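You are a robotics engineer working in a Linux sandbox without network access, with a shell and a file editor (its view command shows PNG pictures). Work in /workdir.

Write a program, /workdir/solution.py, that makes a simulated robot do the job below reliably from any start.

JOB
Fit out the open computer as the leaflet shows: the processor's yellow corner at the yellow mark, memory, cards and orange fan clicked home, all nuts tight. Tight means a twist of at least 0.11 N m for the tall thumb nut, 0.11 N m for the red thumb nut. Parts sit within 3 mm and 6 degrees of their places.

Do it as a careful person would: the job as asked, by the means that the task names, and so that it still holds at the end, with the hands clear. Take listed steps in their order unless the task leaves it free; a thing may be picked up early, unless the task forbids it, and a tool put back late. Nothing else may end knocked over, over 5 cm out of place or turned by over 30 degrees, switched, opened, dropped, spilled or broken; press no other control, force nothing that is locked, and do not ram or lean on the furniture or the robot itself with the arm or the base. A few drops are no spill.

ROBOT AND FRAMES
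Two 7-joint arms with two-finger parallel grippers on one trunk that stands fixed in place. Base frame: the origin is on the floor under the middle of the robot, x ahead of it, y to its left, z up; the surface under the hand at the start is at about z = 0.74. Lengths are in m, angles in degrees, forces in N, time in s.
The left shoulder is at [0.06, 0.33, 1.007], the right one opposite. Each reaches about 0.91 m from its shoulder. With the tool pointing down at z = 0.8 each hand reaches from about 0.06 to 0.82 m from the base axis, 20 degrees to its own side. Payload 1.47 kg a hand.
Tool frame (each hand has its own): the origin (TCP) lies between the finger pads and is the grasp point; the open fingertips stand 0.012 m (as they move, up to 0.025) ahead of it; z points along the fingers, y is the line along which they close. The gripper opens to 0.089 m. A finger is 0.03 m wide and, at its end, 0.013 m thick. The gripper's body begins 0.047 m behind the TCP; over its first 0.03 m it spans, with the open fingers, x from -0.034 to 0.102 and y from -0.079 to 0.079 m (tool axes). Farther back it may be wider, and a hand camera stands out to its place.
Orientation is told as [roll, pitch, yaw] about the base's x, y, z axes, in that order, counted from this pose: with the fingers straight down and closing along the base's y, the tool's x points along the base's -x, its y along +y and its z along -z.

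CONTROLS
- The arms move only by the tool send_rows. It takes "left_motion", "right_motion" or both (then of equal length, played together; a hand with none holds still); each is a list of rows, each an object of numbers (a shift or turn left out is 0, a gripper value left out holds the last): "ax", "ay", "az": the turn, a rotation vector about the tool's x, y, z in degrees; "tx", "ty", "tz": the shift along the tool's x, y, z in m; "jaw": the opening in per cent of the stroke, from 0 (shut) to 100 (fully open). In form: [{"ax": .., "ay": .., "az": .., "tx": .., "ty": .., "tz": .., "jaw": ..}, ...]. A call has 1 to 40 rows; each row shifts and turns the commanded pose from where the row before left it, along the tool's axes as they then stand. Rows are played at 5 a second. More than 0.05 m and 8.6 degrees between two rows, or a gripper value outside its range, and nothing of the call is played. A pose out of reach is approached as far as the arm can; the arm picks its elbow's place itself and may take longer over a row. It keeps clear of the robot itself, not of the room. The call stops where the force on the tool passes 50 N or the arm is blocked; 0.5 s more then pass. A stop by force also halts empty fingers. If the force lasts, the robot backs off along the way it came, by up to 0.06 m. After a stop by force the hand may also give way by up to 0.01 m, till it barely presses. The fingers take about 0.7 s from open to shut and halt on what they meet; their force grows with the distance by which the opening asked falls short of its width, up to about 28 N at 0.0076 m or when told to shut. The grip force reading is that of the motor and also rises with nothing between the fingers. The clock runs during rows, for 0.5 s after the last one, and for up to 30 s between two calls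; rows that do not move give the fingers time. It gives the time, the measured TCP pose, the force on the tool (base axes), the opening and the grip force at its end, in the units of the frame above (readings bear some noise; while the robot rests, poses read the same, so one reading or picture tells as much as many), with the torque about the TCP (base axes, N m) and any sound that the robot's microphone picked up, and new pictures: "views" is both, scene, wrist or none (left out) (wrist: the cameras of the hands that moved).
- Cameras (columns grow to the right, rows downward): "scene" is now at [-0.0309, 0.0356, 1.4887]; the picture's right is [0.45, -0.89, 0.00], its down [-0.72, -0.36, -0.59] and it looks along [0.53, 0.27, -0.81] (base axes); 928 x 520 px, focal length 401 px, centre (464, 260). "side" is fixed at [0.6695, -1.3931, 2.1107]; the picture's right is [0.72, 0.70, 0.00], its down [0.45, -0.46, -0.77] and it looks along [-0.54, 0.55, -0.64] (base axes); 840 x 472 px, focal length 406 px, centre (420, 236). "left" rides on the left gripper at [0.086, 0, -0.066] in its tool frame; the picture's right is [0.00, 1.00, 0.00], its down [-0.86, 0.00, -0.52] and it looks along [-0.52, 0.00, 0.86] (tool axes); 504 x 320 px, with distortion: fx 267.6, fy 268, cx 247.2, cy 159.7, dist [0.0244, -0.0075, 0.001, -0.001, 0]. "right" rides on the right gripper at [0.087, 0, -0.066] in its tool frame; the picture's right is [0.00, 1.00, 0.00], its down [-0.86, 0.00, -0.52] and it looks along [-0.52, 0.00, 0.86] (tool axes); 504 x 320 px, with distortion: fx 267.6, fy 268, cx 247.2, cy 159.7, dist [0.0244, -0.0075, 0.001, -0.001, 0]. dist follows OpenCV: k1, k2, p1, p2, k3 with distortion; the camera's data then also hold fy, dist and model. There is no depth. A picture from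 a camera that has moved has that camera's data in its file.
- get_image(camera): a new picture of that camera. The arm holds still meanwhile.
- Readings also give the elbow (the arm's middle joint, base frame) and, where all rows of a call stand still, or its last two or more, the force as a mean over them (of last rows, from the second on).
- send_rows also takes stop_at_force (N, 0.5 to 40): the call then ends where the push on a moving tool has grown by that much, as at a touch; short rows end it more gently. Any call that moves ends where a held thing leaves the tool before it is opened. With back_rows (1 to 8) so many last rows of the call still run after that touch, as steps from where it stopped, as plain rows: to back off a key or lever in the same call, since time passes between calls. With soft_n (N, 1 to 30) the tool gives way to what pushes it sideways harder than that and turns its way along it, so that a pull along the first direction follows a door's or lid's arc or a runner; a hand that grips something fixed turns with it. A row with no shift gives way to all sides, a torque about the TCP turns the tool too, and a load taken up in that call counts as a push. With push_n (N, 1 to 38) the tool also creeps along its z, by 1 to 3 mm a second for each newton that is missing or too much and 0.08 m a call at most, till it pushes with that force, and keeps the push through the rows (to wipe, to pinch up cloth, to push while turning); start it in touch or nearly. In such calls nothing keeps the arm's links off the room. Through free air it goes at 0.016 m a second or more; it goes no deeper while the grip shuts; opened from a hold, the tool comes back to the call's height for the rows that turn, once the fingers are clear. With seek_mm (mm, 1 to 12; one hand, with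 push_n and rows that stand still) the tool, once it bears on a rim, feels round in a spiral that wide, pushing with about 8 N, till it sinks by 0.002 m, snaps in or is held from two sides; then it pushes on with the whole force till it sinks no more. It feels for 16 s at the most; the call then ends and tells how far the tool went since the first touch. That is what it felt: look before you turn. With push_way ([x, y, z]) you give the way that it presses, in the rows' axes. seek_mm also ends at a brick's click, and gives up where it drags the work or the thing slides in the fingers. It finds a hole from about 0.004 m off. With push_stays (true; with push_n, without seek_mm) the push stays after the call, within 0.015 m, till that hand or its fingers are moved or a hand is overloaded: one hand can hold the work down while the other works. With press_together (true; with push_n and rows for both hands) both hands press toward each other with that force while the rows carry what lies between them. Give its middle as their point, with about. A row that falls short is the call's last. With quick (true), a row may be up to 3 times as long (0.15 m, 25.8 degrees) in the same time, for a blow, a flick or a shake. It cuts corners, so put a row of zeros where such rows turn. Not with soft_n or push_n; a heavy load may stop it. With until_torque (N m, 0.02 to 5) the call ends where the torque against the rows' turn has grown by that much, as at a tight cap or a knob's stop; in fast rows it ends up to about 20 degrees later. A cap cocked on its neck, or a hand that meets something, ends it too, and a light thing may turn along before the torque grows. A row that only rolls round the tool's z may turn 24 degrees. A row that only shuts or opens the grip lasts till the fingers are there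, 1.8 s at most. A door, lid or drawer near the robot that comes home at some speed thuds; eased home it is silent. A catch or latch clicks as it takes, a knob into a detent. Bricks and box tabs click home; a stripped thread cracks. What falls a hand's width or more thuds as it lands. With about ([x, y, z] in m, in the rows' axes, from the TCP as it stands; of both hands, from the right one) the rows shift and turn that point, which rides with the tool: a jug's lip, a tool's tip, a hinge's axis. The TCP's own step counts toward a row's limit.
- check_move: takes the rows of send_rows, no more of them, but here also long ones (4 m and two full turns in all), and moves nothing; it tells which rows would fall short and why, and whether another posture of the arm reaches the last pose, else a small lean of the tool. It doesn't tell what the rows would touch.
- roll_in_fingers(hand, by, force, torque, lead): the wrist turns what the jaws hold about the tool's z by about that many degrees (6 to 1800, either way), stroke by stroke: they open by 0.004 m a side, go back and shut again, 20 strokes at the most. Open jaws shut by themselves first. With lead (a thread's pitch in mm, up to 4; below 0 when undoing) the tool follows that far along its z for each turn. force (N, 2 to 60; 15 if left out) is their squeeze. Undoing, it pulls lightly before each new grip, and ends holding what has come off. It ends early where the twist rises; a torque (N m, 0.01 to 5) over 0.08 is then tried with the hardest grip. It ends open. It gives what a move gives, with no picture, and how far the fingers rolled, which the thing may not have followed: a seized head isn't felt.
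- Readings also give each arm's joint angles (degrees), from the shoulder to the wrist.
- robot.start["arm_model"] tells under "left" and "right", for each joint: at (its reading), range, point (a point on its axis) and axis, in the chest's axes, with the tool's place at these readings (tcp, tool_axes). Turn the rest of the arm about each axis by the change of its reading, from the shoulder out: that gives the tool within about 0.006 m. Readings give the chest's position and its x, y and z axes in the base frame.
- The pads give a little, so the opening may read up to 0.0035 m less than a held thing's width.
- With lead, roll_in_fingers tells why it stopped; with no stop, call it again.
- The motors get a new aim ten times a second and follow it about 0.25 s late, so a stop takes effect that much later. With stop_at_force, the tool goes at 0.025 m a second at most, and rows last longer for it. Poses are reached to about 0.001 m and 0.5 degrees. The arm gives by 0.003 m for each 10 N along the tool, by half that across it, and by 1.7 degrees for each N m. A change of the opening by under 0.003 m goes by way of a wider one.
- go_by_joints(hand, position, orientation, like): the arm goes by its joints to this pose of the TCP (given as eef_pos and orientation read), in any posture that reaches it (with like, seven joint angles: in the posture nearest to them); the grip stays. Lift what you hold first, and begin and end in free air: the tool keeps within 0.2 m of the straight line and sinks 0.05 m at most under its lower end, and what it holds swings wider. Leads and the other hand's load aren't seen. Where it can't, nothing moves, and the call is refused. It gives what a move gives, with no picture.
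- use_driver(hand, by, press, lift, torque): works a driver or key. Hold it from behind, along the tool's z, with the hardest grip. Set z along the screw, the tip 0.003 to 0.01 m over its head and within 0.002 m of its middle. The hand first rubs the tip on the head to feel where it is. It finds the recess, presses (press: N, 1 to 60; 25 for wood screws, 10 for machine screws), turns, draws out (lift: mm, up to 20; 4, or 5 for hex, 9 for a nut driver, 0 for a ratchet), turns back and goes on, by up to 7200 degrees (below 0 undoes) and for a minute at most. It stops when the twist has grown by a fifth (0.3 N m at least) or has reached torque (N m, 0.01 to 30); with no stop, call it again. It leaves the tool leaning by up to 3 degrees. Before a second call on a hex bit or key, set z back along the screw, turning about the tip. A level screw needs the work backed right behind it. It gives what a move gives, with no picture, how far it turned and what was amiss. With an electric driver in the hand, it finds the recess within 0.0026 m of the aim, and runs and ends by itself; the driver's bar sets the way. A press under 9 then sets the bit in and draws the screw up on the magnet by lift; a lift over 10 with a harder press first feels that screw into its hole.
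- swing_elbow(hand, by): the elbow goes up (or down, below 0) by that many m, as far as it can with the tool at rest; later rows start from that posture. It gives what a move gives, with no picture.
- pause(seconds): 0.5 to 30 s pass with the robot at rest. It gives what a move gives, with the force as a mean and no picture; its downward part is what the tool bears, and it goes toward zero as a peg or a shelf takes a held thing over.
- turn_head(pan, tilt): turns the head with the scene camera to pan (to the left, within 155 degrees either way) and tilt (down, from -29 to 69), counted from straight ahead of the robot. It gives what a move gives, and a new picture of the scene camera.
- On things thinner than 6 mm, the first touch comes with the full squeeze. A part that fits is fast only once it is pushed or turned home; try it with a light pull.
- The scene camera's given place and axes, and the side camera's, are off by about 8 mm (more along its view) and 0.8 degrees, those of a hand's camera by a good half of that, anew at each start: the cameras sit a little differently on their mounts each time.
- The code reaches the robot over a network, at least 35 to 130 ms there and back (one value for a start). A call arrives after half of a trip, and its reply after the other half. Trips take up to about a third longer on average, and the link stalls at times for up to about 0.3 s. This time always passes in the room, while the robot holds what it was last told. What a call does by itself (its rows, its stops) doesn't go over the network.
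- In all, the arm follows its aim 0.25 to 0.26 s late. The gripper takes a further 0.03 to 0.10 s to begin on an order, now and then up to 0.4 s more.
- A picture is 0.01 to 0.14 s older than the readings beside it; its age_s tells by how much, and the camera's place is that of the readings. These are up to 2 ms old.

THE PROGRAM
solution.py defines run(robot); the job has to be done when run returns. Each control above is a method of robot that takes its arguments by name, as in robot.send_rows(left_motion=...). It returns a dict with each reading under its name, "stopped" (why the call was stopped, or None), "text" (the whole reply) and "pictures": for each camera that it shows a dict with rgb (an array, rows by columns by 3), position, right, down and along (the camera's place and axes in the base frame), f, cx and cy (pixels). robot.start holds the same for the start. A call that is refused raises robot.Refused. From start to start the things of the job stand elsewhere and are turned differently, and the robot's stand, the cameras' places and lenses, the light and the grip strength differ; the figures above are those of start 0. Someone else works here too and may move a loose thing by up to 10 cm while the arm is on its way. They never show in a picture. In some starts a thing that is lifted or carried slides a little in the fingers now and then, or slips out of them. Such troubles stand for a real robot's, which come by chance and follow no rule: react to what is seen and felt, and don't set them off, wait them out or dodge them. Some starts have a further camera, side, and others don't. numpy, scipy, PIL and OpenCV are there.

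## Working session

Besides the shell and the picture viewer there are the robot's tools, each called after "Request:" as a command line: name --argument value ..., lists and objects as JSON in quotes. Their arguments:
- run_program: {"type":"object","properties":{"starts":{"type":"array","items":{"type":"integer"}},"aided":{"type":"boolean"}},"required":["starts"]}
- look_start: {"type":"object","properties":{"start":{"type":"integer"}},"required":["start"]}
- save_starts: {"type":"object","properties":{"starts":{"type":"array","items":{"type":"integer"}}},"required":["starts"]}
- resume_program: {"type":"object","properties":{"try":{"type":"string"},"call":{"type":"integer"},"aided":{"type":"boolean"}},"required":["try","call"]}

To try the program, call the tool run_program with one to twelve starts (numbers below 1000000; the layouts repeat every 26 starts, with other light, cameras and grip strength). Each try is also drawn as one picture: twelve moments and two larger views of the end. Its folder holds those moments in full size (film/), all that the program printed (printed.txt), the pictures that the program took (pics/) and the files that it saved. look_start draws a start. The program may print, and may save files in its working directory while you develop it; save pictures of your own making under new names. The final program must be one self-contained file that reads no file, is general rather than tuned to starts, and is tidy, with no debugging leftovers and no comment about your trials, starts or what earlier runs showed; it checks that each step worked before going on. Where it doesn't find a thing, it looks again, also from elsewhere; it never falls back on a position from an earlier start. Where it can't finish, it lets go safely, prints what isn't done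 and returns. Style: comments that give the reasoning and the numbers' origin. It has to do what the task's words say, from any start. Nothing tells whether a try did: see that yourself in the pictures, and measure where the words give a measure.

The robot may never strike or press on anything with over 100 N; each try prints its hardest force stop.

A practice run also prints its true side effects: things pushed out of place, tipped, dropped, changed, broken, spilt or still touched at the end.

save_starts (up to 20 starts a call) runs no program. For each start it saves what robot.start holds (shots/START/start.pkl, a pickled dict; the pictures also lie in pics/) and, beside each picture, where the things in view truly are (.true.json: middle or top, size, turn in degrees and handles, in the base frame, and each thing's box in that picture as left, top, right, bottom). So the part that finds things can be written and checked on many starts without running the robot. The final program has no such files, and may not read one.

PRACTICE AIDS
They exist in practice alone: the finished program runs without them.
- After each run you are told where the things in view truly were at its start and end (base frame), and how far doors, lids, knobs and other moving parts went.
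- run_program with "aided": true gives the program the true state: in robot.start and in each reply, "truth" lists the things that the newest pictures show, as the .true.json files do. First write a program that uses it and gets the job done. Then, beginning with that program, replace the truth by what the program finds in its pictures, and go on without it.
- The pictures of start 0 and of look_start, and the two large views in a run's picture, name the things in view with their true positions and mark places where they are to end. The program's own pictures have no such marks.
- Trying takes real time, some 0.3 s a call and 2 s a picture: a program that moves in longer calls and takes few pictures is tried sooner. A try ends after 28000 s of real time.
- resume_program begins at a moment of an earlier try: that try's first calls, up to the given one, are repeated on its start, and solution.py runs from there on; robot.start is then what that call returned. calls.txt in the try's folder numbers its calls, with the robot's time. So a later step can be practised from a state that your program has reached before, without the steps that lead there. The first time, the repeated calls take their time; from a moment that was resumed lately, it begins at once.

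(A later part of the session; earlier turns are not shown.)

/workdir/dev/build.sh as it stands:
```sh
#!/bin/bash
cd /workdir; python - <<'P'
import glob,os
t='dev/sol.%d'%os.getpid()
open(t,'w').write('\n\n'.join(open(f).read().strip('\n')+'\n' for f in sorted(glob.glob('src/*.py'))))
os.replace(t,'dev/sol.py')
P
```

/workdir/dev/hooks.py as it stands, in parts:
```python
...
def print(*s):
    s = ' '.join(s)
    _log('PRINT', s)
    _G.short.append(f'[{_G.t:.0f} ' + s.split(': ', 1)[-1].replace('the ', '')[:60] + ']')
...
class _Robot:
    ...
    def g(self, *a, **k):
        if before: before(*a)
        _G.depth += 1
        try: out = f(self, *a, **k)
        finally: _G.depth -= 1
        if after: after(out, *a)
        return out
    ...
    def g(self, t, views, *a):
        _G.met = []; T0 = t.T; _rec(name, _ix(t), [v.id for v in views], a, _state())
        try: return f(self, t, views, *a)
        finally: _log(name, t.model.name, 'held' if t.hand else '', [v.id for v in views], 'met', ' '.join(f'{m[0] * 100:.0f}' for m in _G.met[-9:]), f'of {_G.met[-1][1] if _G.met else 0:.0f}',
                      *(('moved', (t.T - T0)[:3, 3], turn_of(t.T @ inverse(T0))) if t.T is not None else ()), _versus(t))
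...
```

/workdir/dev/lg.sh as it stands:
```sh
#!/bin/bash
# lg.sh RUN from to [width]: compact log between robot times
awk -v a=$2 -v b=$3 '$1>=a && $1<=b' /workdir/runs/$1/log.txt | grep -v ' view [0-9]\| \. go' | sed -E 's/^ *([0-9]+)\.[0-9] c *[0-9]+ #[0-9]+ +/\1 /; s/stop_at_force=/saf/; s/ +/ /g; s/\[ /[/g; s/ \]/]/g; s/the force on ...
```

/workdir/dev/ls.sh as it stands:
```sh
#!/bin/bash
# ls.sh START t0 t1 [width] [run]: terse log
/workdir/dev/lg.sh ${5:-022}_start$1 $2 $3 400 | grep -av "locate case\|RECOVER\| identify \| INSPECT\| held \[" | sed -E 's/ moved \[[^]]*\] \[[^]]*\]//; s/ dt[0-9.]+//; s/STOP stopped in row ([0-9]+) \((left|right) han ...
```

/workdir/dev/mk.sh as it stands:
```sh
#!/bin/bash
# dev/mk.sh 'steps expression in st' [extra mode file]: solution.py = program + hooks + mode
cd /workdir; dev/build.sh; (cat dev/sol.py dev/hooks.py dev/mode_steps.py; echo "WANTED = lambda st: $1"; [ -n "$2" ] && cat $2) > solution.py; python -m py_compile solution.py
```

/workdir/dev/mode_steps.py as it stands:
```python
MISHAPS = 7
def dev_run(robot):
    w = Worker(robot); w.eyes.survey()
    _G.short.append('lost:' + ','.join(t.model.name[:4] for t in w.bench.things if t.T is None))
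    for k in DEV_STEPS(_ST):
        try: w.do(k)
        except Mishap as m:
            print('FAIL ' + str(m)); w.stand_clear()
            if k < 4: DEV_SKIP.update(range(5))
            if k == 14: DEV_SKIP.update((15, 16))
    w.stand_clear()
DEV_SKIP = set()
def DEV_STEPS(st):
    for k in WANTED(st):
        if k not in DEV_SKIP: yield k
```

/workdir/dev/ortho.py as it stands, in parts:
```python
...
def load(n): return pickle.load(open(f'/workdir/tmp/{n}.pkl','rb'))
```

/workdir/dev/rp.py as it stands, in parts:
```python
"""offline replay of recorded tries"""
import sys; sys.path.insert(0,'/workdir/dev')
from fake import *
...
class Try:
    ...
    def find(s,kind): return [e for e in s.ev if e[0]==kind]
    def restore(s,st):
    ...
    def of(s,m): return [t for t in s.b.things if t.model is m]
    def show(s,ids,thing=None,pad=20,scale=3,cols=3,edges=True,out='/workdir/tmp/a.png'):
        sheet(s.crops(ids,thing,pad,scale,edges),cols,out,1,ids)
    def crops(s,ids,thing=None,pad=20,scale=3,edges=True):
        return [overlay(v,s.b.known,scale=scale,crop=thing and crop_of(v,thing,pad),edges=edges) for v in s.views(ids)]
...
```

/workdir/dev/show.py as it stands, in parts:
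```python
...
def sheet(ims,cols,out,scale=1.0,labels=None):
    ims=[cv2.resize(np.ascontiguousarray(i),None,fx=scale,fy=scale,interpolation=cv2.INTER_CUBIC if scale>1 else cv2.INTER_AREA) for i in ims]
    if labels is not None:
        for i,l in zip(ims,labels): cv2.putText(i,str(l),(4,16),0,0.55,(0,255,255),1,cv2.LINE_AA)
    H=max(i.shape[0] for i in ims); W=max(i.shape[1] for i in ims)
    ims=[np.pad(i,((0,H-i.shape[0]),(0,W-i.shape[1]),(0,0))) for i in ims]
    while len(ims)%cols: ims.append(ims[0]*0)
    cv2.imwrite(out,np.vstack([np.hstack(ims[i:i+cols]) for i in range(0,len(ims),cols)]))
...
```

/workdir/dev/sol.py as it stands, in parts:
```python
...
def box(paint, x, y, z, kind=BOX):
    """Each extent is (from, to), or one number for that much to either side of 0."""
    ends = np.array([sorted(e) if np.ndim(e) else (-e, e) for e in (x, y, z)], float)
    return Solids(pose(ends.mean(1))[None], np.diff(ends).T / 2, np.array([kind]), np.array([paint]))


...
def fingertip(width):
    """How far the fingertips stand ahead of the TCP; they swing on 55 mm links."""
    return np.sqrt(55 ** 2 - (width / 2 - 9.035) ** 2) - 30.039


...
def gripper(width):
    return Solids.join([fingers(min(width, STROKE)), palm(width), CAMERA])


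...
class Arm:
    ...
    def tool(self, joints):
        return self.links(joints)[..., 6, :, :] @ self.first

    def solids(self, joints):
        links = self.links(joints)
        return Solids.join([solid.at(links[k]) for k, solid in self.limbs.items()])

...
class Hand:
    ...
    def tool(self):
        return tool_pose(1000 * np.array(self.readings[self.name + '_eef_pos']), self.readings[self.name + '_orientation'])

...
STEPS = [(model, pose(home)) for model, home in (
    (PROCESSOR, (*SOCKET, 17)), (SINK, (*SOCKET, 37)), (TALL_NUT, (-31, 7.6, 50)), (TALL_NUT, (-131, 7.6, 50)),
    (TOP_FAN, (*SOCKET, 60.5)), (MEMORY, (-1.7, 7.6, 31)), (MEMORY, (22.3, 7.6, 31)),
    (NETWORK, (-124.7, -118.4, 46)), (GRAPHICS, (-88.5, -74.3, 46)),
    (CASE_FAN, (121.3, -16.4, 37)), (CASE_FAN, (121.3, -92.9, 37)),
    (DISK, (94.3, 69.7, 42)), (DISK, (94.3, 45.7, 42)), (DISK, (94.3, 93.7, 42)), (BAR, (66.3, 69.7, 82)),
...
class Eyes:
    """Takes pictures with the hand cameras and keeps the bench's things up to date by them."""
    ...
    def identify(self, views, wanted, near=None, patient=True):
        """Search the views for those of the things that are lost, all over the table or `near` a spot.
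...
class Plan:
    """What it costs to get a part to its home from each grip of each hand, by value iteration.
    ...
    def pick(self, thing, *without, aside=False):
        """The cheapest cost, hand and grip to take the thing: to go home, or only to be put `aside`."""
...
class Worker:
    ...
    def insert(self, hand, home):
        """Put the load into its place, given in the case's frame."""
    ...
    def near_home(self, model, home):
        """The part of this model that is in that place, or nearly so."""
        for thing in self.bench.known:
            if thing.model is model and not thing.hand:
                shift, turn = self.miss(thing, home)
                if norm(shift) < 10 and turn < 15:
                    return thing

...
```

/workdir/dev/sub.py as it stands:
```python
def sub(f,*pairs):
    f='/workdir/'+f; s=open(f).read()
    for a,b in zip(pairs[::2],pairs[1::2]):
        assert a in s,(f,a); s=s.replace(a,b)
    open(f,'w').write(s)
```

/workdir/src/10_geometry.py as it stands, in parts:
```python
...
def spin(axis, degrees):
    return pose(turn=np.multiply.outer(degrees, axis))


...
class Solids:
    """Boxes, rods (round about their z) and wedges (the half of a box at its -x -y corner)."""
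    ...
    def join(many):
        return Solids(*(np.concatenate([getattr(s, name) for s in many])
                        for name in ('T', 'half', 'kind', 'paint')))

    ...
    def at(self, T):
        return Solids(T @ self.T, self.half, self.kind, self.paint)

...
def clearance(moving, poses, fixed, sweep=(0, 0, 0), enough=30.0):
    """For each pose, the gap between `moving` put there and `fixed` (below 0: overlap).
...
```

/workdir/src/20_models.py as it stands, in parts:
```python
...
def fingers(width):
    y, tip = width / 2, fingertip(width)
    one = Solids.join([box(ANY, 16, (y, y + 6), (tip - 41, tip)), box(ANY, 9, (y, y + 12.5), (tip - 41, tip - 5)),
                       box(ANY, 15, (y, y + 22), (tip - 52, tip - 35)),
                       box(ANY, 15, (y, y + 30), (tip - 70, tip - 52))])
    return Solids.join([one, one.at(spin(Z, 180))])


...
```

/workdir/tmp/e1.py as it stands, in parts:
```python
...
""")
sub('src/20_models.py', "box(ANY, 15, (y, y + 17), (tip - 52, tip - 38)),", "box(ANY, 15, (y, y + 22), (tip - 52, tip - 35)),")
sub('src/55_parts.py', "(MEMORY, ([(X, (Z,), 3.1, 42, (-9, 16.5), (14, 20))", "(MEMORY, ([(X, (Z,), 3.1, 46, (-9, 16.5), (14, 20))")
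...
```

```bash
cd /workdir && for s in 368 371 376 380 385 365 370 372 374 379 364 369; do grep -a "PRINT" runs/027_start$s/log.txt 2>/dev/null | grep -av "no way to grip\|nowhere" | cut -c1-110 | sed "s/^/$s /"; done | head -70; ls runs/027_start368 | head
```

```text
368  509.2 c 283 #226    PRINT processor: the fingers met something before they were round the processor
368  552.0 c 286 #243    PRINT processor: the fingers met something before they were round the processor
368  603.8 c 290 #263    PRINT processor: the processor slipped out of the fingers
368  769.8 c 341 #340    PRINT processor: the processor stands otherwise than it did
368  952.3 c 368 #424    PRINT tall thumb nut: the tall thumb nut slipped out of the fingers
368 1481.8 c 401 #558    PRINT memory stick: the memory stick slipped out of the fingers
368 1988.6 c 479 #803    PRINT clamp bar: the clamp bar slipped out of the fingers
371  184.4 c 175 #78     PRINT processor: the processor is not where it was
371  274.1 c 195 #134  PRINT FAIL the processor could not be put in
371  335.5 c 200 #164    PRINT memory stick: the fingers met something before they were round the memory stick
371  381.9 c 205 #188    PRINT memory stick: the fingers caught on something as they left the memory stick
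371  452.6 c 213 #227    PRINT graphics card: the graphics card met something above its place
376  730.6 c 235 #266    PRINT tall thumb nut: the tall thumb nut is not on its stud
376 1122.4 c 251 #373    PRINT memory stick: the fingers met something before they were round the memory stick
376 1149.9 c 255 #386    PRINT memory stick: the fingers met something before they were round the memory stick
380 1109.3 c 256 #348    PRINT network card: the network card met something above its place
380 1163.4 c 259 #367    PRINT network card: the network card did not go in
385 1200.6 c 291 #408    PRINT graphics card: the graphics card met something above its place
370 1051.1 c 575 #501  PRINT FAIL the processor could not be put in
370 2066.8 c 652 #860    PRINT power supply: the power supply did not go in
372 1078.6 c 334 #361    PRINT network card: the network card slipped out of the fingers
372 1549.0 c 395 #590    PRINT red thumb nut: the red thumb nut did not catch its thread
372 1802.5 c 408 #655    PRINT red thumb nut: the red thumb nut did not catch its thread
374  350.9 c 205 #153    PRINT processor: the fingers did not shut on the processor as they should
374 1091.0 c 257 #369    PRINT memory stick: the memory stick did not go in
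369  922.5 c 241 #297    PRINT memory stick: the memory stick slipped out of the fingers
calls.txt
film
film.png
log.txt
pics
printed.txt
rec.pkl
rec1.pkl
rec2.pkl
solution.py
```

```bash
cd /workdir && dev/ls.sh 368 480 605 150 027 | grep -av search | head -60; dev/ls.sh 376 1095 1200 150 027 | grep -av search | head -50
```

```text
487 measure processor [88, 89, 90] met 77 78 72 71 77 78 79 80 82 of 123 err [0 0 0] yaw -90/-90 tilt 0/0
487 inspected processor True err [0 0 0] yaw -90/-90 tilt 0/0
487 PROC:L0
487 grip [1 0 0 0 0 -1 0 0 23] 38.0
490 l 1 [54] -> [349 550 1118] [0 0 90] F [0 0 0] w54 
500 locate processor [91] met 84 78 79 79 of 156 err [0 0 0] yaw -90/-90 tilt 0/0
504 l 8 [0 0 75] saf4 -> [348 -114 809] [0 0 180] F [0 0 0] w54 
504 locate processor [91, 92] met 65 74 75 75 of 245 err [0 0 0] yaw -90/-90 tilt 0/0
509 l 21 [0 0 52] saf4 -> [349 -113 772] [0 0 180] F [0 -1 0] w54 row17 touch
509 PRINT processor: the fingers met something before they were round the processor
514 l 12 [0 0 -113] saf16 -> [349 -114 887] [0 0 180] F [0 0 0] w54 
531 measure processor [93, 94, 95] met 76 71 59 67 81 68 85 87 85 of 112 err [0 0 0] yaw -90/-90 tilt 0/0
531 inspected processor True err [0 0 0] yaw -90/-90 tilt 0/0
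531 PROC:L0
531 grip [1 0 0 0 0 -1 0 0 23] 38.0
533 l 1 [50] -> [350 549 1119] [0 0 90] F [0 0 0] w50 
543 locate processor [96] met 82 84 84 84 of 148 err [0 0 0] yaw -90/-90 tilt 0/0
547 l 8 [0 0 76] saf4 -> [347 -113 809] [0 0 179] F [0 0 0] w50 
547 locate processor [96, 97] met 66 77 81 81 of 199 err [0 0 0] yaw -90/-90 tilt 0/0
552 l 21 [0 0 51] saf4 -> [349 -113 773] [0 0 179] F [0 0 0] w50 row18 touch
552 PRINT processor: the fingers met something before they were round the processor
557 l 12 [0 0 -113] saf16 -> [348 -113 885] [0 0 179] F [0 0 0] w50 
571 measure processor [98, 99, 100] met 70 64 69 65 69 64 78 77 70 of 131 err [0 1 0] yaw -90/-90 tilt 0/0
571 inspected processor True err [0 1 0] yaw -90/-90 tilt 0/0
571 PROC:L0
571 grip [1 0 0 0 0 -1 0 0 23] 38.0
573 l 1 [50] -> [349 548 1119] [0 0 90] F [0 0 0] w50 
584 locate processor [101] met 87 80 80 76 of 142 err [0 1 0] yaw -90/-90 tilt 0/0
588 l 8 [0 0 76] saf4 -> [347 -114 812] [0 0 179] F [0 0 0] w50 
588 locate processor [101, 102] met 69 73 74 70 of 247 err [0 1 0] yaw -90/-90 tilt 0/0
593 l 21 [0 0 51] saf4 -> [345 -113 763] [0 0 179] F [0 0 0] w50 row21 touch
596 l 7 [0] push_n=3 -> [347 -113 765] [0 0 180] F [0 -1 2] w32 
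601 l 13 [0 0 -124] saf16 -> [347 -112 889] [0 0 180] F [0 0 0] w32 
601 I0
603 PRINT processor: the processor slipped out of the fingers
1095 l 1 [0 0 8] saf4 -> [494 300 813] [0 0 174] F [0 0 0] w6 
1100 l 16 [0 0 17] saf4 -> [493 298 799] [0 0 174] F [0 0 0] w6 row16 touch
1102 l 8 soft_n=2 push_n=15 -> [494 301 798] [0 0 174] F [-4 1 18] w6 heard: snap
1103 l 1 [15] -> [494 301 798] [0 0 174] F [0 0 0] w14 
1106 l 10 [0 0 -45] saf8 -> [490 300 835] [0 0 174] F [0 0 0] w14 
1109 l 5 [0 0 -45] saf16 -> [491 299 881] [0 0 174] F [0 0 0] w14 
1109 locate_seated memory stick [120, 121] met 56 44 59 64 of 17 err [1 0 0] yaw -95/84 tilt 1/0
1109 is_home True [0 1 0] 1.195126040805456
1109 is_home True [0 1 0] 1.195126040805456
1109 ===== memory stick
1109 MEMO:L0
1109 grip [1 0 0 0 0 -1 0 0 21] 6.2
1111 l 1 [18] -> [491 299 880] [0 0 174] F [0 -1 0] w18 
1114 locate memory stick [122] met 85 85 of 41 err [0 0 0] yaw 175/-5 tilt 0/0
1117 l 6 [1 0 54] saf4 -> [492 593 834] [0 0 85] F [0 0 0] w18 
1117 locate memory stick [122, 123] met 87 91 of 82 err [0 0 0] yaw 175/-5 tilt 0/0
1122 l 18 [0 0 45] saf4 -> [494 594 796] [0 0 85] F [0 0 1] w18 row18 touch
1122 PRINT memory stick: the fingers met something before they were round the memory stick
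1126 l 10 [0 0 -92] saf16 -> [493 596 888] [0 0 85] F [0 0 0] w18 
1135 measure memory stick [124, 125, 126] met 73 73 73 73 73 50 54 82 82 of 163 err [0 0 1] yaw 175/-5 tilt 0/0
1135 inspected memory stick True err [0 0 1] yaw 175/-5 tilt 0/0
1135 MEMO:L15
1135 grip [-1 0 0 0 0 -1 0 -3 23] 6.2
1139 l 1 [15] -> [448 619 896] [20 9 -148] F [0 0 0] w14 
1141 locate memory stick [127] met 91 86 86 of 231 err [0 0 1] yaw 175/-5 tilt 0/0
1144 l 6 [0 0 57] saf4 -> [495 609 836] [0 -14 -94] F [0 0 0] w14 
1144 locate memory stick [127, 128] met 84 90 88 of 280 err [0 0 0] yaw 176/-5 tilt 0/0
1149 l 19 [0 0 45] saf4 -> [495 600 798] [0 -14 -94] F [0 0 1] w15 row19 touch
1149 PRINT memory stick: the fingers met something before they were round the memory stick
1154 l 10 [0 0 -96] saf16 -> [496 626 891] [0 -14 -94] F [0 0 0] w14 
1164 measure memory stick [129, 130, 131] met 84 85 84 85 84 42 42 84 86 of 218 err [0 0 0] yaw 175/-5 tilt 0/0
1164 inspected memory stick True err [0 0 0] yaw 175/-5 tilt 0/0
1164 MEMO:L15
1164 grip [-1 0 0 0 0 -1 0 3 29] 6.2
1167 l 1 [15] -> [474 567 902] [0 -14 59] F [0 0 1] w14 
1172 locate memory stick [132] met 89 86 88 of 267 err [0 0 0] yaw 175/-5 tilt 0/0
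1175 l 6 [0 0 52] saf4 -> [493 579 842] [0 14 -94] F [0 0 0] w14 
1175 locate memory stick [132, 133] met 89 87 89 of 309 err [0 0 0] yaw 175/-5 tilt 0/0
1180 l 18 [0 0 45] saf4 -> [492 590 798] [0 14 -94] F [0 0 1] w14 
1181 l 1 [0] -> [493 591 800] [0 14 -94] F [0 0 3] w6 
1186 l 12 [29 0 -110] saf16 -> [493 592 913] [0 14 -94] F [0 0 0] w6 
1186 I15
1193 l 9 [-22 0 82] saf4 -> [516 273 826] [0 14 174] F [0 0 0] w6 
1195 l 1 [-2 0 7] saf4 -> [518 272 818] [0 14 174] F [0 0 0] w6 
1199 l 16 [-4 0 16] saf4 -> [518 272 802] [0 14 174] F [0 0 2] w6 row16 touch
```

```bash
cd /workdir && cat > tmp/t4.py <<'E'
import sys; sys.path.insert(0,'/workdir/dev')
from rp import *
ims=[]
for run,ids in (('027_start368',[88,91,92]),('027_start376',[124,122,123])):
    t=Try(run); e=[e for e in t.find('locate') if e[2][-1]==ids[-1]][0]; t.restore(e[-1]); b=t.b; th=b.things[e[1]]
    ims+=t.crops(ids,None,scale=1)
    a=[x for x in t.find('act')]; 
    h=b.left; g=h.tool.copy(); g[2,3]=772 if '368' in run else 794
    print(run,b.x,b.y,sorted([(round(clearance(gripper(h.width),g,o.model.solids.at(o.T))[0],1),o.model.name) for o in b.known])[:4], h.joints, b.right.tool[:3,3])
sheet(ims,3,'/workdir/tmp/a.png',1,list(range(6)))
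E
python3 tmp/t4.py 2>&1 | cut -c1-300
```

```text
027_start368 [298. 890.] [-162.  758.] [(np.float64(3.2), 'case fan'), (np.float64(8.5), 'processor'), (np.float64(10.0), 'table'), (np.float64(14.1), 'power supply')] [ 54.3  23.4   2.8 113.8  -1.9  43.   58.2] [ 299.1 -349.5 1149.7]
027_start376 [346. 938.] [-106.  806.] [(np.float64(3.3), 'network card'), (np.float64(5.3), 'memory stick'), (np.float64(10.5), 'rack'), (np.float64(26.2), 'graphics card')] [ -33.7   17.2    2.3  118.3   -1.    44.7 -125.5] [ 299.5 -350.2 1150.5]
```

View /workdir/tmp/a.png

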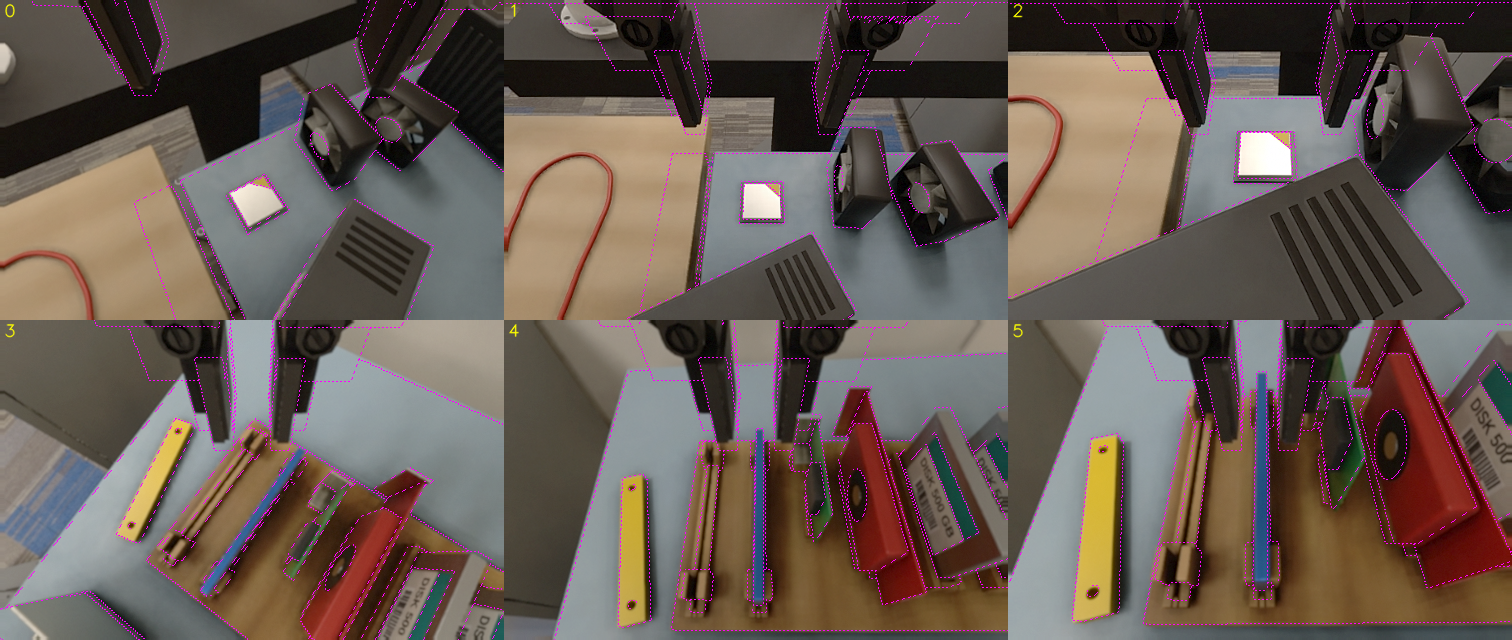

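```bash
cd /workdir && dev/ls.sh 371 318 460 150 027 | grep -av search | grep -a -B3 "PRINT" | head -24; dev/ls.sh 380 1080 1200 150 027 | grep -av search | head -42; dev/ls.sh 385 1170 1235 150 027 | grep -av search | head -30
```

```text
331 l 6 [0 0 54] saf4 -> [477 541 833] [0 0 91] F [1 0 0] w17 
331 locate memory stick [66, 67] met 87 92 of 94 err [0 1 0] yaw -178/2 tilt 0/0
335 l 18 [0 0 45] saf4 -> [477 540 796] [0 0 91] F [0 0 0] w17 row18 touch
335 PRINT memory stick: the fingers met something before they were round the memory stick
--
378 l 8 soft_n=2 push_n=15 -> [530 240 801] [2 -14 -176] F [-2 0 14] w6 heard: snap
380 l 1 [12] -> [529 240 799] [2 -15 -176] F [-1 3 0] w10 
381 l 10 [0 0 -45] saf8 -> [531 241 805] [2 -15 -176] F [2 2 2] w11 row5 touch
381 PRINT memory stick: the fingers caught on something as they left the memory stick
--
447 l 12 [0 0 -114] saf16 -> [555 545 927] [0 0 -88] F [0 1 -2] w14 
447 I0
452 l 9 [0 0 86] saf4 -> [435 336 867] [0 0 -85] F [0 0 -1] w14 row7 touch
452 PRINT graphics card: the graphics card met something above its place
1082 r 18 [0 0 45] saf4 -> [438 -5 1005] [43 11 -28] F [0 0 0] w16 
1083 r 1 [0] -> [438 -5 1005] [42 11 -28] F [-1 0 0] w8 
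1084 l 1 [67] -> [453 25 998] [-37 -29 -74] F [0 0 0] w68 
1091 l 14 [0 0 -140] saf16 -> [520 99 1095] [-37 -29 -74] F [0 1 0] w68 
1091 I30
1096 REFUSED go_by_joints it found no way there; nothing [66 63 0 38 11 51 157]
1100 REFUSED go_by_joints it found no way there; nothing [66 63 0 38 11 51 157]
1109 r 9 [41 -1 75] saf4 -> [367 434 871] [0 -30 84] F [0 1 0] w8 row7 touch
1109 PRINT network card: the network card met something above its place
1112 r 6 [-26 0 -47] saf16 -> [366 432 924] [0 -29 83] F [0 0 -1] w8 
1112 HELD?
1125 I35
1135 r 1 [2 0 -1] saf4 -> [364 425 934] [0 -35 84] F [0 0 0] w8 
1139 r 9 [49 0 70] saf4 -> [366 425 848] [0 -35 84] F [0 0 0] w8 
1140 r 1 [4 0 6] saf4 -> [365 426 840] [0 -35 84] F [0 0 0] w8 
1144 r 16 [10 0 14] saf4 -> [366 426 829] [0 -34 84] F [0 0 0] w8 row16 touch
1146 r 8 soft_n=2 push_n=15 -> [366 429 827] [0 -35 84] F [0 0 13] w8 
1163 r 3 seek_mm=4 push_n=15 -> [367 427 826] [0 -34 81] F [-2 3 5] w7 went: [0.0013, -0.0011, -0.0008]
1163 PRINT network card: the network card did not go in
1168 r 11 [-61 0 -88] saf16 -> [370 425 927] [0 -34 81] F [0 0 -1] w8 
1168 HELD?
1184 I45
1197 r 9 [60 0 60] saf4 -> [365 420 849] [0 -44 84] F [0 0 0] w8 
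1198 r 1 [5 0 5] saf4 -> [365 420 840] [0 -44 84] F [0 0 0] w8 
1170 r 4 [0 0 -36] saf16 -> [347 316 878] [0 14 -90] F [0 0 0] w16 
1170 locate_seated network card [124, 125] met 48 77 70 75 of 105 at [346 362 786] yaw -90 tilt 1
1170 is_home True [0 0 0] 0.9319319190312354
1170 is_home True [0 0 0] 0.9319319190312354
1170 ===== graphics card
1170 GRAP:L0
1170 grip [0 1 0 0 0 -1 5 -1 27] 14.8
1173 l 1 [30] -> [349 549 1119] [0 0 90] F [0 0 0] w31 
1182 locate graphics card [126] met 77 77 of 78 err [1 0 0] yaw -89/-89 tilt 0/0
1184 l 4 [0 0 31] saf4 -> [518 546 857] [0 0 -89] F [0 0 0] w31 
1184 locate graphics card [126, 127] met 76 78 of 165 err [1 0 0] yaw -89/-89 tilt 0/0
1188 l 18 [0 0 45] saf4 -> [517 547 812] [0 0 -89] F [0 0 0] w31 
1190 l 1 [0] -> [517 547 812] [0 0 -89] F [0 0 0] w14 
1195 l 12 [0 0 -111] saf16 -> [518 547 923] [0 0 -89] F [0 0 -1] w14 
1195 I0
1200 l 9 [1 0 86] saf4 -> [390 322 867] [0 0 -90] F [0 0 0] w14 row7 touch
1200 PRINT graphics card: the graphics card met something above its place
1203 l 6 [0 0 -56] saf16 -> [389 322 923] [0 0 -90] F [-1 0 -1] w14 
1203 HELD?
1218 I0
1232 l 9 [0 0 86] saf4 -> [389 321 837] [0 0 -90] F [0 0 -1] w14 
1234 l 1 [0 0 8] saf4 -> [389 322 830] [0 0 -90] F [0 0 -1] w14 
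```

```bash
cd /workdir && dev/lg.sh 027_start385 1190 1236 260 | cut -c1-230 | head -24; dev/lg.sh 027_start371 445 485 260 | grep -a "held\|locate case\|saf4" | cut -c1-230 | head; grep -a -m3 "^ *1200\.\|^ *1195\." runs/027_start385/log.txt | cut -c1-400
```

```text
1190 . se l 1 [0. 0. 0.] [0.0] -> [517.6 547.4 812.6] [0.3 -0.1 -89.2] F [-0.4 -0.6 0.5] w14.9 dt1.2 
1195 . se l 12 [-0.3 0.3 -111.9] saf16 -> [518.9 547.1 923.6] [0.3 -0.1 -89.2] F [0. 0.5 -1.1] w14.9 dt5.0 
1195 I0
1196 locate case [128] met 70 70 of 661 moved [-0.5 0.9 0.] [-0. 0. -0.1] err [0.7 0.4 0.] yaw -91/-91 tilt 0/0
1200 . se l 9 [1. -0.4 86.] saf4 -> [390.4 322.3 867.7] [0. 0. -90.3] F [0.3 0.7 -0.1] w14.9 dt3.8 STOP stopped in row 7 (left hand): touch
1200 PRINT graphics card: the graphics card met something above its place
1200 RECOVER
1203 . se l 6 [0. 0. -56.3] saf16 -> [389.8 322. 923.7] [0. -0.1 -90.3] F [-1.3 -0.1 -1.6] w14.9 dt2.9 
1203 HELD?
1218 locate_held graphics card held [129, 130, 131] met 65 of 276 moved [-0.1 0. -0.1] [-0. -0.2 0.] err [1.1 -0.5 -0.3] yaw -90/-90 tilt 0/0
1218 I0
1227 locate case [132] met 69 69 of 675 moved [-0.2 -0.6 0.] [-0. 0. 0.] err [0.5 -0.2 0.] yaw -90/-91 tilt 0/0
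1232 . se l 9 [-0.9 -0.2 86.] saf4 -> [389.5 321.9 837.3] [-0.1 0.1 -90.4] F [-0.1 -0.5 -1.4] w14.9 dt5.4 
1232 locate case [132, 133] met 38 64 of 829 moved [0.1 0.5 0.] [-0. 0. -0.1] err [0.6 0.2 0.] yaw -91/-91 tilt 0/0
1234 . se l 1 [0.5 0.1 8.] saf4 -> [389.4 322.9 830.1] [-0.1 0.1 -90.4] F [0.6 0. -1.3] w14.9 dt1.5 
448 locate case [86] met 70 68 of 1012 moved [-0.9 0.2 0.] [-0. 0. -0.1] err [1.2 -0.2 0.] yaw -86/-86 tilt 0/0
452 . se l 9 [0.5 -0.7 86.] saf4 -> [435.6 336.1 867.1] [0. 0.1 -85.7] F [0.8 0.5 -1.2] w14.9 dt3.8 STOP stopped in row 7 (left hand): touch
469 locate_held graphics card held [87, 88, 89] met 55 54 77 77 37 76 78 77 77 of 223 moved [3. 0. -0.8] [-0.1 0. -0.4] err [0.3 -0.1 0.2] yaw -85/-86 tilt 0/0
481 locate case [90] met 69 67 of 971 moved [-0.4 -0.1 0.] [-0. 0. -0.] err [0.7 -0.3 0.] yaw -86/-86 tilt 0/0
1195.0 c 290 #405      . se l 12 [  -0.3    0.3 -111.9]  stop_at_force=16 -> [518.9 547.1 923.6] [  0.3  -0.1 -89.2] F [ 0.   0.5 -1.1] w14.9 dt5.0  
1195.0 c 290 #405    I0
1200.6 c 291 #408      . se l 9 [ 1.  -0.4 86. ]  stop_at_force=4 -> [390.4 322.3 867.7] [  0.    0.  -90.3] F [ 0.3  0.7 -0.1] w14.9 dt3.8 STOP stopped in row 7 (left hand): the force on the tool changed by as much as was asked; the commanded pose now lies on the row's line, as far along as the tool got
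```

```bash
cd /workdir && cat > tmp/t7.py <<'E'
import sys; sys.path.insert(0,'/workdir/dev')
from rp import *
G=Eyes.identify.__globals__
f0=G['fingers']
def mk(a,z):
    def fingers(width):
        y, tip = width / 2, fingertip(width)
        one = Solids.join([box(ANY, 16, (y, y + 6), (tip - 41, tip)), box(ANY, 9, (y, y + 12.5), (tip - 41, tip - 5)),
                       box(ANY, 15, (y, y + a), (tip - 52, tip - z)), box(ANY, 15, (y, y + 30), (tip - 70, tip - 52))])
        return Solids.join([one, one.at(spin(Z, 180))])
    return fingers
t=Try('027_start376'); k=0
seen=set()
for e in t.find('step'):
    t.restore(e[-1]); b=t.b; m=MODELS[e[1]]
    homes=[h for mm,h in STEPS if mm is m and t.w.near_home(m,h) is None]
    if not homes: continue
    row=e[1]
    for a,z in ((22,35),(26,35),(26,33)):
        G['fingers']=mk(a,z); plan=Plan(b,m,homes[0]); th=[x for x in t.of(m) if x.seat is None and x.T is not None]
        row+=f' | ins {plan.inserts.min():.1f} n{np.isfinite(plan.inserts).sum()} pick '+' '.join(f'{plan.pick(x)[0]:.1f}' for x in th)
    print(row,flush=True)
E
python3 tmp/t7.py 2>&1 | cut -c1-200; dev/ls.sh 365 1800 2300 150 027 | grep -av search | sed -n '/===== power/,$p' | head -44
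```

```text
processor | ins 0.4 n3 pick 8.4 | ins 0.4 n3 pick 8.4 | ins 0.4 n3 pick 8.4
heat sink | ins 0.0 n132 pick 5.2 | ins 0.0 n132 pick 5.2 | ins 0.0 n132 pick 5.2
tall thumb nut | ins 0.0 n12 pick 0.3 0.0 | ins 0.0 n12 pick 0.3 0.0 | ins 0.0 n12 pick 0.3 0.0
tall thumb nut | ins 0.0 n12 pick 0.3 | ins 0.0 n12 pick 0.3 | ins 0.0 n12 pick 0.3
orange fan | ins 0.9 n60 pick 0.9 | ins 0.9 n60 pick 0.9 | ins 0.9 n60 pick 0.9
memory stick | ins 1.2 n46 pick 4.2 4.1 | ins 1.2 n46 pick 4.2 4.1 | ins 1.2 n46 pick 4.2 4.1
memory stick | ins 0.8 n102 pick 0.8 | ins 0.8 n102 pick 1.6 | ins 0.8 n102 pick 1.6
network card | ins 0.2 n138 pick 0.8 | ins 0.2 n138 pick 0.8 | ins 0.2 n138 pick 0.8
graphics card | ins 0.2 n198 pick 0.7 | ins 0.2 n198 pick 0.7 | ins 0.2 n198 pick 0.7
case fan | ins 0.0 n128 pick 1.3 0.9 | ins 0.0 n128 pick 1.3 0.9 | ins 0.0 n116 pick 1.3 0.9
case fan | ins 0.9 n160 pick 1.4 | ins 0.9 n160 pick 1.4 | ins 0.9 n144 pick 1.4
disk drive | ins 0.0 n260 pick 0.0 0.8 0.0 | ins 0.0 n260 pick 0.4 1.2 0.0 | ins 0.0 n260 pick 0.4 1.2 0.3
disk drive | ins 1.0 n240 pick 2.1 2.8 | ins 1.0 n240 pick 2.1 2.8 | ins 1.0 n236 pick 2.1 2.8
disk drive | ins 1.0 n74 pick 2.7 | ins 1.0 n74 pick 2.7 | ins 1.0 n74 pick 2.7
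clamp bar | ins 0.0 n60 pick 1.0 | ins 0.0 n60 pick 1.0 | ins 0.0 n60 pick 1.0
red thumb nut | ins 0.0 n12 pick 12.5 1.4 | ins 0.0 n12 pick 12.5 1.4 | ins 0.0 n12 pick 12.5 1.4
red thumb nut | ins 0.0 n12 pick 12.5 | ins 0.0 n12 pick 12.5 | ins 0.0 n12 pick 12.5
power supply | ins 0.0 n124 pick 0.0 | ins 0.0 n124 pick 0.0 | ins 0.0 n124 pick 0.0
2115 ===== power supply
2115 POWE:L0
2115 grip [0 1 0 0 0 -1 0 0 22] 40.1
2118 l 1 [56] -> [643 228 887] [0 0 169] F [-1 0 0] w55 
2122 locate power supply [207] met 65 68 of 70 err [0 0 0] yaw -82/98 tilt 0/0
2124 l 4 [1 0 36] saf4 -> [527 -96 848] [0 0 -82] F [0 0 0] w55 
2124 locate power supply [207, 208] met 78 80 of 141 err [0 1 0] yaw -82/98 tilt 0/0
2129 l 19 [0 0 45] saf4 -> [527 -94 804] [0 0 -82] F [0 0 0] w55 
2130 l 1 [0] -> [527 -94 804] [0 0 -82] F [0 0 0] w40 
2137 l 13 [0 0 -125] saf16 -> [527 -93 928] [0 0 -82] F [0 0 -6] w40 
2137 I0
2143 l 8 [0 0 80] saf4 -> [632 376 849] [0 0 -92] F [0 0 -5] w40 
2144 l 1 [1 -1 8] saf4 -> [630 378 841] [0 0 -91] F [0 0 -6] w40 
2147 l 19 [0 0 30] saf4 -> [631 376 827] [0 0 -91] F [0 0 -5] w40 row11 touch
2150 l 8 soft_n=2 push_n=6 -> [631 375 822] [0 0 -91] F [0 1 -1] w40 
2158 l 3 seek_mm=4 push_n=6 -> [628 370 821] [0 0 -91] F [1 -2 -3] w40 STOP went: [-0.0011, -0.0049, -0.0015] | stopped in row 3 (left hand): it sank 
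2159 l 6 soft_n=1 push_n=3 -> [630 370 821] [0 0 -91] F [0 0 -3] w40 
2161 l 1 [56] -> [630 370 820] [0 0 -91] F [0 0 0] w56 
2164 l 9 [0 0 -45] saf8 -> [629 371 866] [0 0 -91] F [0 0 0] w56 
2165 l 3 [0 0 -20] saf16 -> [629 371 886] [0 0 -91] F [0 0 -1] w56 
2165 locate_seated power supply [211, 212] met 52 44 55 63 of 117 err [0 2 0] yaw -92/88 tilt 3/7
2174 locate_seated power supply [213, 214, 215] met 47 14 20 78 of 316 err [0 0 0] yaw -92/88 tilt 7/7
2174 POWE:L7
2174 grip [0 1 0 0 0 -1 0 0 22] 40.1
2176 l 1 [56] -> [661 356 931] [0 -15 150] F [0 0 0] w56 
2179 locate power supply [216] met 87 89 of 56 err [0 0 0] yaw -92/88 tilt 7/7
2181 l 3 [0 0 24] saf4 -> [630 377 862] [0 -7 -91] F [0 0 0] w56 
2181 locate power supply [216, 217] met 88 87 of 122 err [1 0 0] yaw -92/88 tilt 7/7
2186 l 18 [0 0 44] saf4 -> [632 371 819] [0 -7 -91] F [0 0 0] w56 
2187 l 1 [0] -> [632 370 818] [0 -7 -91] F [-2 0 1] w40 
2192 l 12 [-14 1 -116] saf16 -> [631 371 935] [0 -7 -91] F [0 0 -5] w40 
2192 I0
2198 l 8 [0 0 80] saf4 -> [631 374 845] [0 0 -92] F [0 0 -6] w40 
2199 l 1 [0 0 8] saf4 -> [632 375 838] [0 0 -92] F [0 0 -5] w40 
2204 l 19 [0 0 30] saf4 -> [633 376 809] [0 0 -92] F [0 0 -5] w40 row19 touch
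2206 l 8 soft_n=2 push_n=6 -> [632 376 809] [0 0 -92] F [1 0 1] w40 
2208 l 1 [56] -> [630 376 808] [0 0 -92] F [0 0 0] w56 
2211 l 10 [0 0 -45] saf8 -> [631 374 851] [0 0 -92] F [0 0 0] w56 
2213 l 4 [0 0 -31] saf16 -> [632 376 883] [0 0 -92] F [0 0 0] w56 
2213 locate_seated power supply [220, 221] met 50 58 71 77 of 99 err [0 0 -1] yaw -92/88 tilt 1/0
2213 is_home True [0 0 -1] 0.6179349600289231
2213 is_home True [0 0 -1] 0.6179349600289231
```

```bash
cd /workdir && python3 - <<'E'
import sys; sys.path.insert(0,'dev')
from sub import sub
sub('src/20_models.py','(y, y + 22)','(y, y + 26)')
E
dev/mk.sh 'range(1)'; sed -n 1,30p dev/hooks.py | grep -n "_ST" | cut -c1-200; sed -n 98,102p runs/027_start371/calls.txt
```

```text
6:_ST = int(os.getcwd().rsplit('start', 1)[1].split('_')[0])
98 221.0 s go_by_joints
99 222.7 s go_by_joints
100 222.7 s get_image
101 225.8 s go_by_joints
102 225.8 s get_image
```

Request:
resume_program --try "027_start371" --call 100 --aided true

```text
start 371: the program ran to its end; ended at 219 s after 0 calls; force stops 0; side effects: none; picture: runs/028_start371/film.png
truly, at the start (base frame, m): open computer case middle [0.516, 0.259, 0.787], turned -86.0 degrees; processor middle [0.806, -0.097, 0.742], turned 139.0 degrees; heat sink middle [0.564, 0.003, 0.757], turned -6.0 degrees; disk drive middle [0.603, 0.544, 0.787], turned -88.0 degrees; disk drive middle [0.645, 0.546, 0.787], turned -88.0 degrees; disk drive middle [0.687, 0.547, 0.787], turned -88.0 degrees; clamp bar middle [0.389, 0.594, 0.745], turned -89.0 degrees; case fan middle [0.413, 0.017, 0.77], turned 44.0 degrees; case fan middle [0.401, -0.058, 0.77], turned -96.0 degrees; power supply middle [0.493, -0.151, 0.781], turned 70.0 degrees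; tall thumb nut middle [0.701, 0.154, 0.763], turned -23.0 degrees; tall thumb nut middle [0.896, 0.082, 0.763], turned -168.0 degrees; orange fan middle [0.592, -0.105, 0.749], turned -75.0 degrees; memory stick middle [0.435, 0.539, 0.768], turned 2.0 degrees; memory stick middle [0.477, 0.54, 0.768], turned 2.0 degrees; graphics card middle [0.554, 0.55, 0.784], turned -88.0 degrees
truly, at the end (base frame, m): open computer case middle [0.516, 0.259, 0.787], turned -86.0 degrees; processor middle [0.847, -0.128, 0.742], turned 139.0 degrees; heat sink middle [0.564, 0.003, 0.757], turned -6.0 degrees; disk drive middle [0.603, 0.544, 0.787], turned -88.0 degrees; disk drive middle [0.645, 0.546, 0.787], turned -88.0 degrees; disk drive middle [0.687, 0.547, 0.787], turned -88.0 degrees; clamp bar middle [0.389, 0.594, 0.745], turned -89.0 degrees; case fan middle [0.413, 0.017, 0.77], turned 44.0 degrees; case fan middle [0.401, -0.058, 0.77], turned -96.0 degrees; power supply middle [0.493, -0.151, 0.781], turned 70.0 degrees; tall thumb nut middle [0.701, 0.154, 0.763], turned -23.0 degrees; tall thumb nut middle [0.896, 0.082, 0.763], turned -168.0 degrees; orange fan middle [0.592, -0.105, 0.749], turned -75.0 degrees; memory stick middle [0.435, 0.539, 0.768], turned 2.0 degrees; memory stick middle [0.477, 0.54, 0.768], turned 2.0 degrees; graphics card middle [0.554, 0.55, 0.784], turned -88.0 degrees
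t 0 cpu 6 views 0 EXC   File "solution.py", line 1003, in __init__ |     chest = frame(*np.array(start['chest axes'])[[2, 1]], 1000 * np.array(start['chest position'])) |                             ~~~~~^^^^^^^^^^^^^^ | KeyError: 'chest axes'
```

```bash
cd /workdir && ls shots | head -3; grep -n "class _Robot" -A8 dev/hooks.py | cut -c1-200; python3 - <<'E'
import pickle,glob,json
s=pickle.load(open(sorted(glob.glob('/workdir/shots/*/start.pkl'))[0],'rb'))
d={k:s[k] for k in ('arm_model','chest axes','chest position')}
open('/workdir/dev/mode_resume.py','w').write('_OLD = '+json.dumps(d,default=lambda a:a.tolist())+'''
_dev_run = dev_run
def dev_run(robot):
    robot.start = {**_OLD, **robot.start}; _dev_run(robot)
''')
E
dev/mk.sh 'range(1)' dev/mode_resume.py; tail -3 solution.py | cut -c1-100
```

```text
0
1
10
32:class _Robot:
33-    def __init__(s, r): s.r, s.start, s.Refused = r, r.start, r.Refused
34-    def __getattr__(s, name):
35-        def call(**a):
36-            try: out = getattr(s.r, name)(**a)
37-            except s.Refused as e:
38-                _G.calls += 1; _log('REFUSED', name, str(e)[:100], np.array(a.get('position', 0)) * 1e3, np.array(a.get('orientation', 0)), np.array(a.get('like', 0)).round()); raise
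39-            _G.calls += 1
40-            if name == 'get_image':
    for k in WANTED(st):
        if k not in DEV_SKIP: yield k
WANTED = lambda st: range(1)Traceback (most recent call last):
  File "<stdin>", line 3, in <module>
KeyError: 'arm_model'
cat: dev/mode_resume.py: No such file or directory
```

```bash
cd /workdir && grep -n "start.pkl\|arm_model" dev/*.py | grep -v sol.py | cut -c1-200; python3 - <<'E'
import pickle,glob,json
for f in sorted(glob.glob('/workdir/shots/*/start.pkl'))[:1]:
    s=pickle.load(open(f,'rb')); print(list(s))
E
```

```text
dev/fake.py:5:START=pickle.load(open('/workdir/shots/0/start.pkl','rb')); START['arm_model']=pickle.load(open('/workdir/dev/arm0.pkl','rb'))
dev/rec.py:10:        super().__init__(robot); s.shots=[]; s.arm={h:Arm(robot.start['arm_model'][h]) for h in('left','right')}
dev/sharp.py:10:    s=pickle.load(open(f'shots/{n}/start.pkl','rb'))
['stopped', 'text', 'time_s', 'left_eef_pos', 'left_orientation', 'left_force', 'left_ft_torque', 'left_width', 'left_finger_force', 'left_joint angles', 'left_elbow', 'right_eef_pos', 'right_orientation', 'right_force', 'right_ft_torque', 'right_width', 'right_finger_force', 'right_joint angles', 'right_elbow', 'chest position', 'chest axes', 'head pan, tilt', 'pictures']
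```

```bash
cd /workdir && python3 - <<'E'
import pickle,json
s=pickle.load(open('/workdir/shots/0/start.pkl','rb')); s['arm_model']=pickle.load(open('/workdir/dev/arm0.pkl','rb'))
d={k:s[k] for k in ('arm_model','chest axes','chest position')}
open('/workdir/dev/mode_resume.py','w').write('_OLD = '+json.dumps(d,default=lambda a:a.tolist())+'''
_dev_run = dev_run
def dev_run(robot):
    robot.start = {**_OLD, **robot.start}; _dev_run(robot)
''')
E
dev/mk.sh 'range(1)' dev/mode_resume.py; tail -4 solution.py | cut -c1-100
```

```text
_OLD = {"arm_model": {"left": {"at": [-67.33, -19.6, 42.0, 123.2, 13.63, 72.14, 148.74], "range": [[
_dev_run = dev_run
def dev_run(robot):
    robot.start = {**_OLD, **robot.start}; _dev_run(robot)
```

Request:
resume_program --try "027_start371" --call 101 --aided true

```text
start 371: the program crashed; ended at 222 s after 0 calls; force stops 0; side effects: none; picture: runs/029_start371/film.png
truly, at the start (base frame, m): open computer case middle [0.516, 0.259, 0.787], turned -86.0 degrees; processor middle [0.806, -0.097, 0.742], turned 139.0 degrees; heat sink middle [0.564, 0.003, 0.757], turned -6.0 degrees; disk drive middle [0.603, 0.544, 0.787], turned -88.0 degrees; disk drive middle [0.645, 0.546, 0.787], turned -88.0 degrees; disk drive middle [0.687, 0.547, 0.787], turned -88.0 degrees; clamp bar middle [0.389, 0.594, 0.745], turned -89.0 degrees; case fan middle [0.413, 0.017, 0.77], turned 44.0 degrees; case fan middle [0.401, -0.058, 0.77], turned -96.0 degrees; power supply middle [0.493, -0.151, 0.781], turned 70.0 degrees; tall thumb nut middle [0.701, 0.154, 0.763], turned -23.0 degrees; tall thumb nut middle [0.896, 0.082, 0.763], turned -168.0 degrees; orange fan middle [0.592, -0.105, 0.749],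 turned -75.0 degrees; memory stick middle [0.435, 0.539, 0.768], turned 2.0 degrees; memory stick middle [0.477, 0.54, 0.768], turned 2.0 degrees; graphics card middle [0.554, 0.55, 0.784], turned -88.0 degrees
truly, at the end (base frame, m): open computer case middle [0.516, 0.259, 0.787], turned -86.0 degrees; processor middle [0.847, -0.128, 0.742], turned 139.0 degrees; heat sink middle [0.564, 0.003, 0.757], turned -6.0 degrees; disk drive middle [0.603, 0.544, 0.787], turned -88.0 degrees; disk drive middle [0.645, 0.546, 0.787], turned -88.0 degrees; disk drive middle [0.687, 0.547, 0.787], turned -88.0 degrees; clamp bar middle [0.389, 0.594, 0.745], turned -89.0 degrees; case fan middle [0.413, 0.017, 0.77], turned 44.0 degrees; case fan middle [0.401, -0.058, 0.77], turned -96.0 degrees; power supply middle [0.493, -0.151, 0.781], turned 70.0 degrees; tall thumb nut middle [0.701, 0.154, 0.763], turned -23.0 degrees; tall thumb nut middle [0.896, 0.082, 0.763], turned -168.0 degrees; orange fan middle [0.592, -0.105, 0.749], turned -75.0 degrees; memory stick middle [0.435, 0.539, 0.768], turned 2.0 degrees; memory stick middle [0.477, 0.54, 0.768], turned 2.0 degrees; graphics card middle [0.554, 0.55, 0.784], turned -88.0 degrees
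~~~~~~~~~~~~^^^^^^^^^^^^^^^
  File "<frozen runpy>", line 294, in run_path
  File "<frozen runpy>", line 98, in _run_module_code
  File "<frozen runpy>", line 88, in _run_code
  File "solution.py", line 2444, in <module>
    _OLD = {"arm_model": {"left": {"at": [-67.33, -19.6, 42.0, 123.2, 13.63, 72.14, 148.74], "range": [[-175.0, 175.0], [-116.0, 118.0], [-175.0, 175.0], [-3.0, 181.0], [-175.0, 175.0], [-95.0, 178.0], [-175.0, 175.0]], "point": [[0.06, 0.33, 0.0], [0.06, 0.33, 0.0], [0.0221, 0.2393, 0.276], [0.0687, 0.2597, 0.2891], [0.3765, 0.4253, 0.2556], [0.3765, 0.4253, 0.2556], [0.4414, 0.4648, 0.1585]], "axis": [[0.0, 0.0, -1.0], [-0.9227, 0.3855, 0.0], [0.1293, 0.3096, -0.942], [-0.4427, 0.8681, 0.2245], [-0.8133, -0.4942, 0.3072], [-0.5193, 0.8546, 0.0002], [0.0006, 0.0001, 1.0]], "slides": [false, false, false, false, false, false, false], "tcp": [0.4413, 0.4648, 0.0087], "tool_axes": [[-1.0, -0.0004, 0.0006], [-0.0004, 1.0, -0.0001], [-0.0006, -0.0001, -1.0]]}, "right": {"at": [37.47, 13.56, 6.2, 87.57, -1.48, 78.94, -136.23], "range": [[-175.0, 175.0], [-116.0, 118.0], [-175.0, 175.0], [-3.0, 181.0], [-175.0, 175.0], [-95.0, 178.0], [-175.0, 175.0]], "point": [[0.06, -0.33, 0.0], [0.06, -0.33, 0.0], [0.1145, -0.2882, 0.2848], [0.1513, -0.2528, 0.2726], [0.4061, -0.0114, 0.283], [0.4061, -0.0114, 0.283], [0.461, 0.0412, 0.186]], "axis": [[0.0, 0.0, 1.0], [-0.6084, 0.7936, 0.0], [0.186, 0.1426, 0.9721], [-0.6882, 0.7251, 0.0253], [0.7085, 0.6792, -0.1917], [-0.692, 0.7219, 0.0], [0.0001, 0.0001, -1.0]], "slides": [false, false, false, false, false, false, false], "tcp": [0.461, 0.0412, 0.0362], "tool_axes": [[-1.0, -0.0003, -0.0001], [-0.0003, 1.0, 0.0001], [0.0001, 0.0001, -1.0]]}}, "chest axes": [[1.0, 0.0004, 0.0], [-0.0004, 1.0, 0.0], [0.0, 0.0, 1.0]], "chest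 position": [0.001, -0.0, 1.0066]}
                                                                                                                                                                                                                                                                                                                                                                                                                                                                                                                                                                                                                ^^^^^
NameError: name 'false' is not defined. Did you mean: 'False'?
```

```bash
cd /workdir && sed -i '1s/false/False/g' dev/mode_resume.py && dev/mk.sh 'range(1)' dev/mode_resume.py && python3 -c "import runpy,os; os.chdir('runs/029_start371'); runpy.run_path('/workdir/solution.py'); print('ok')"
```

```text
ok
```

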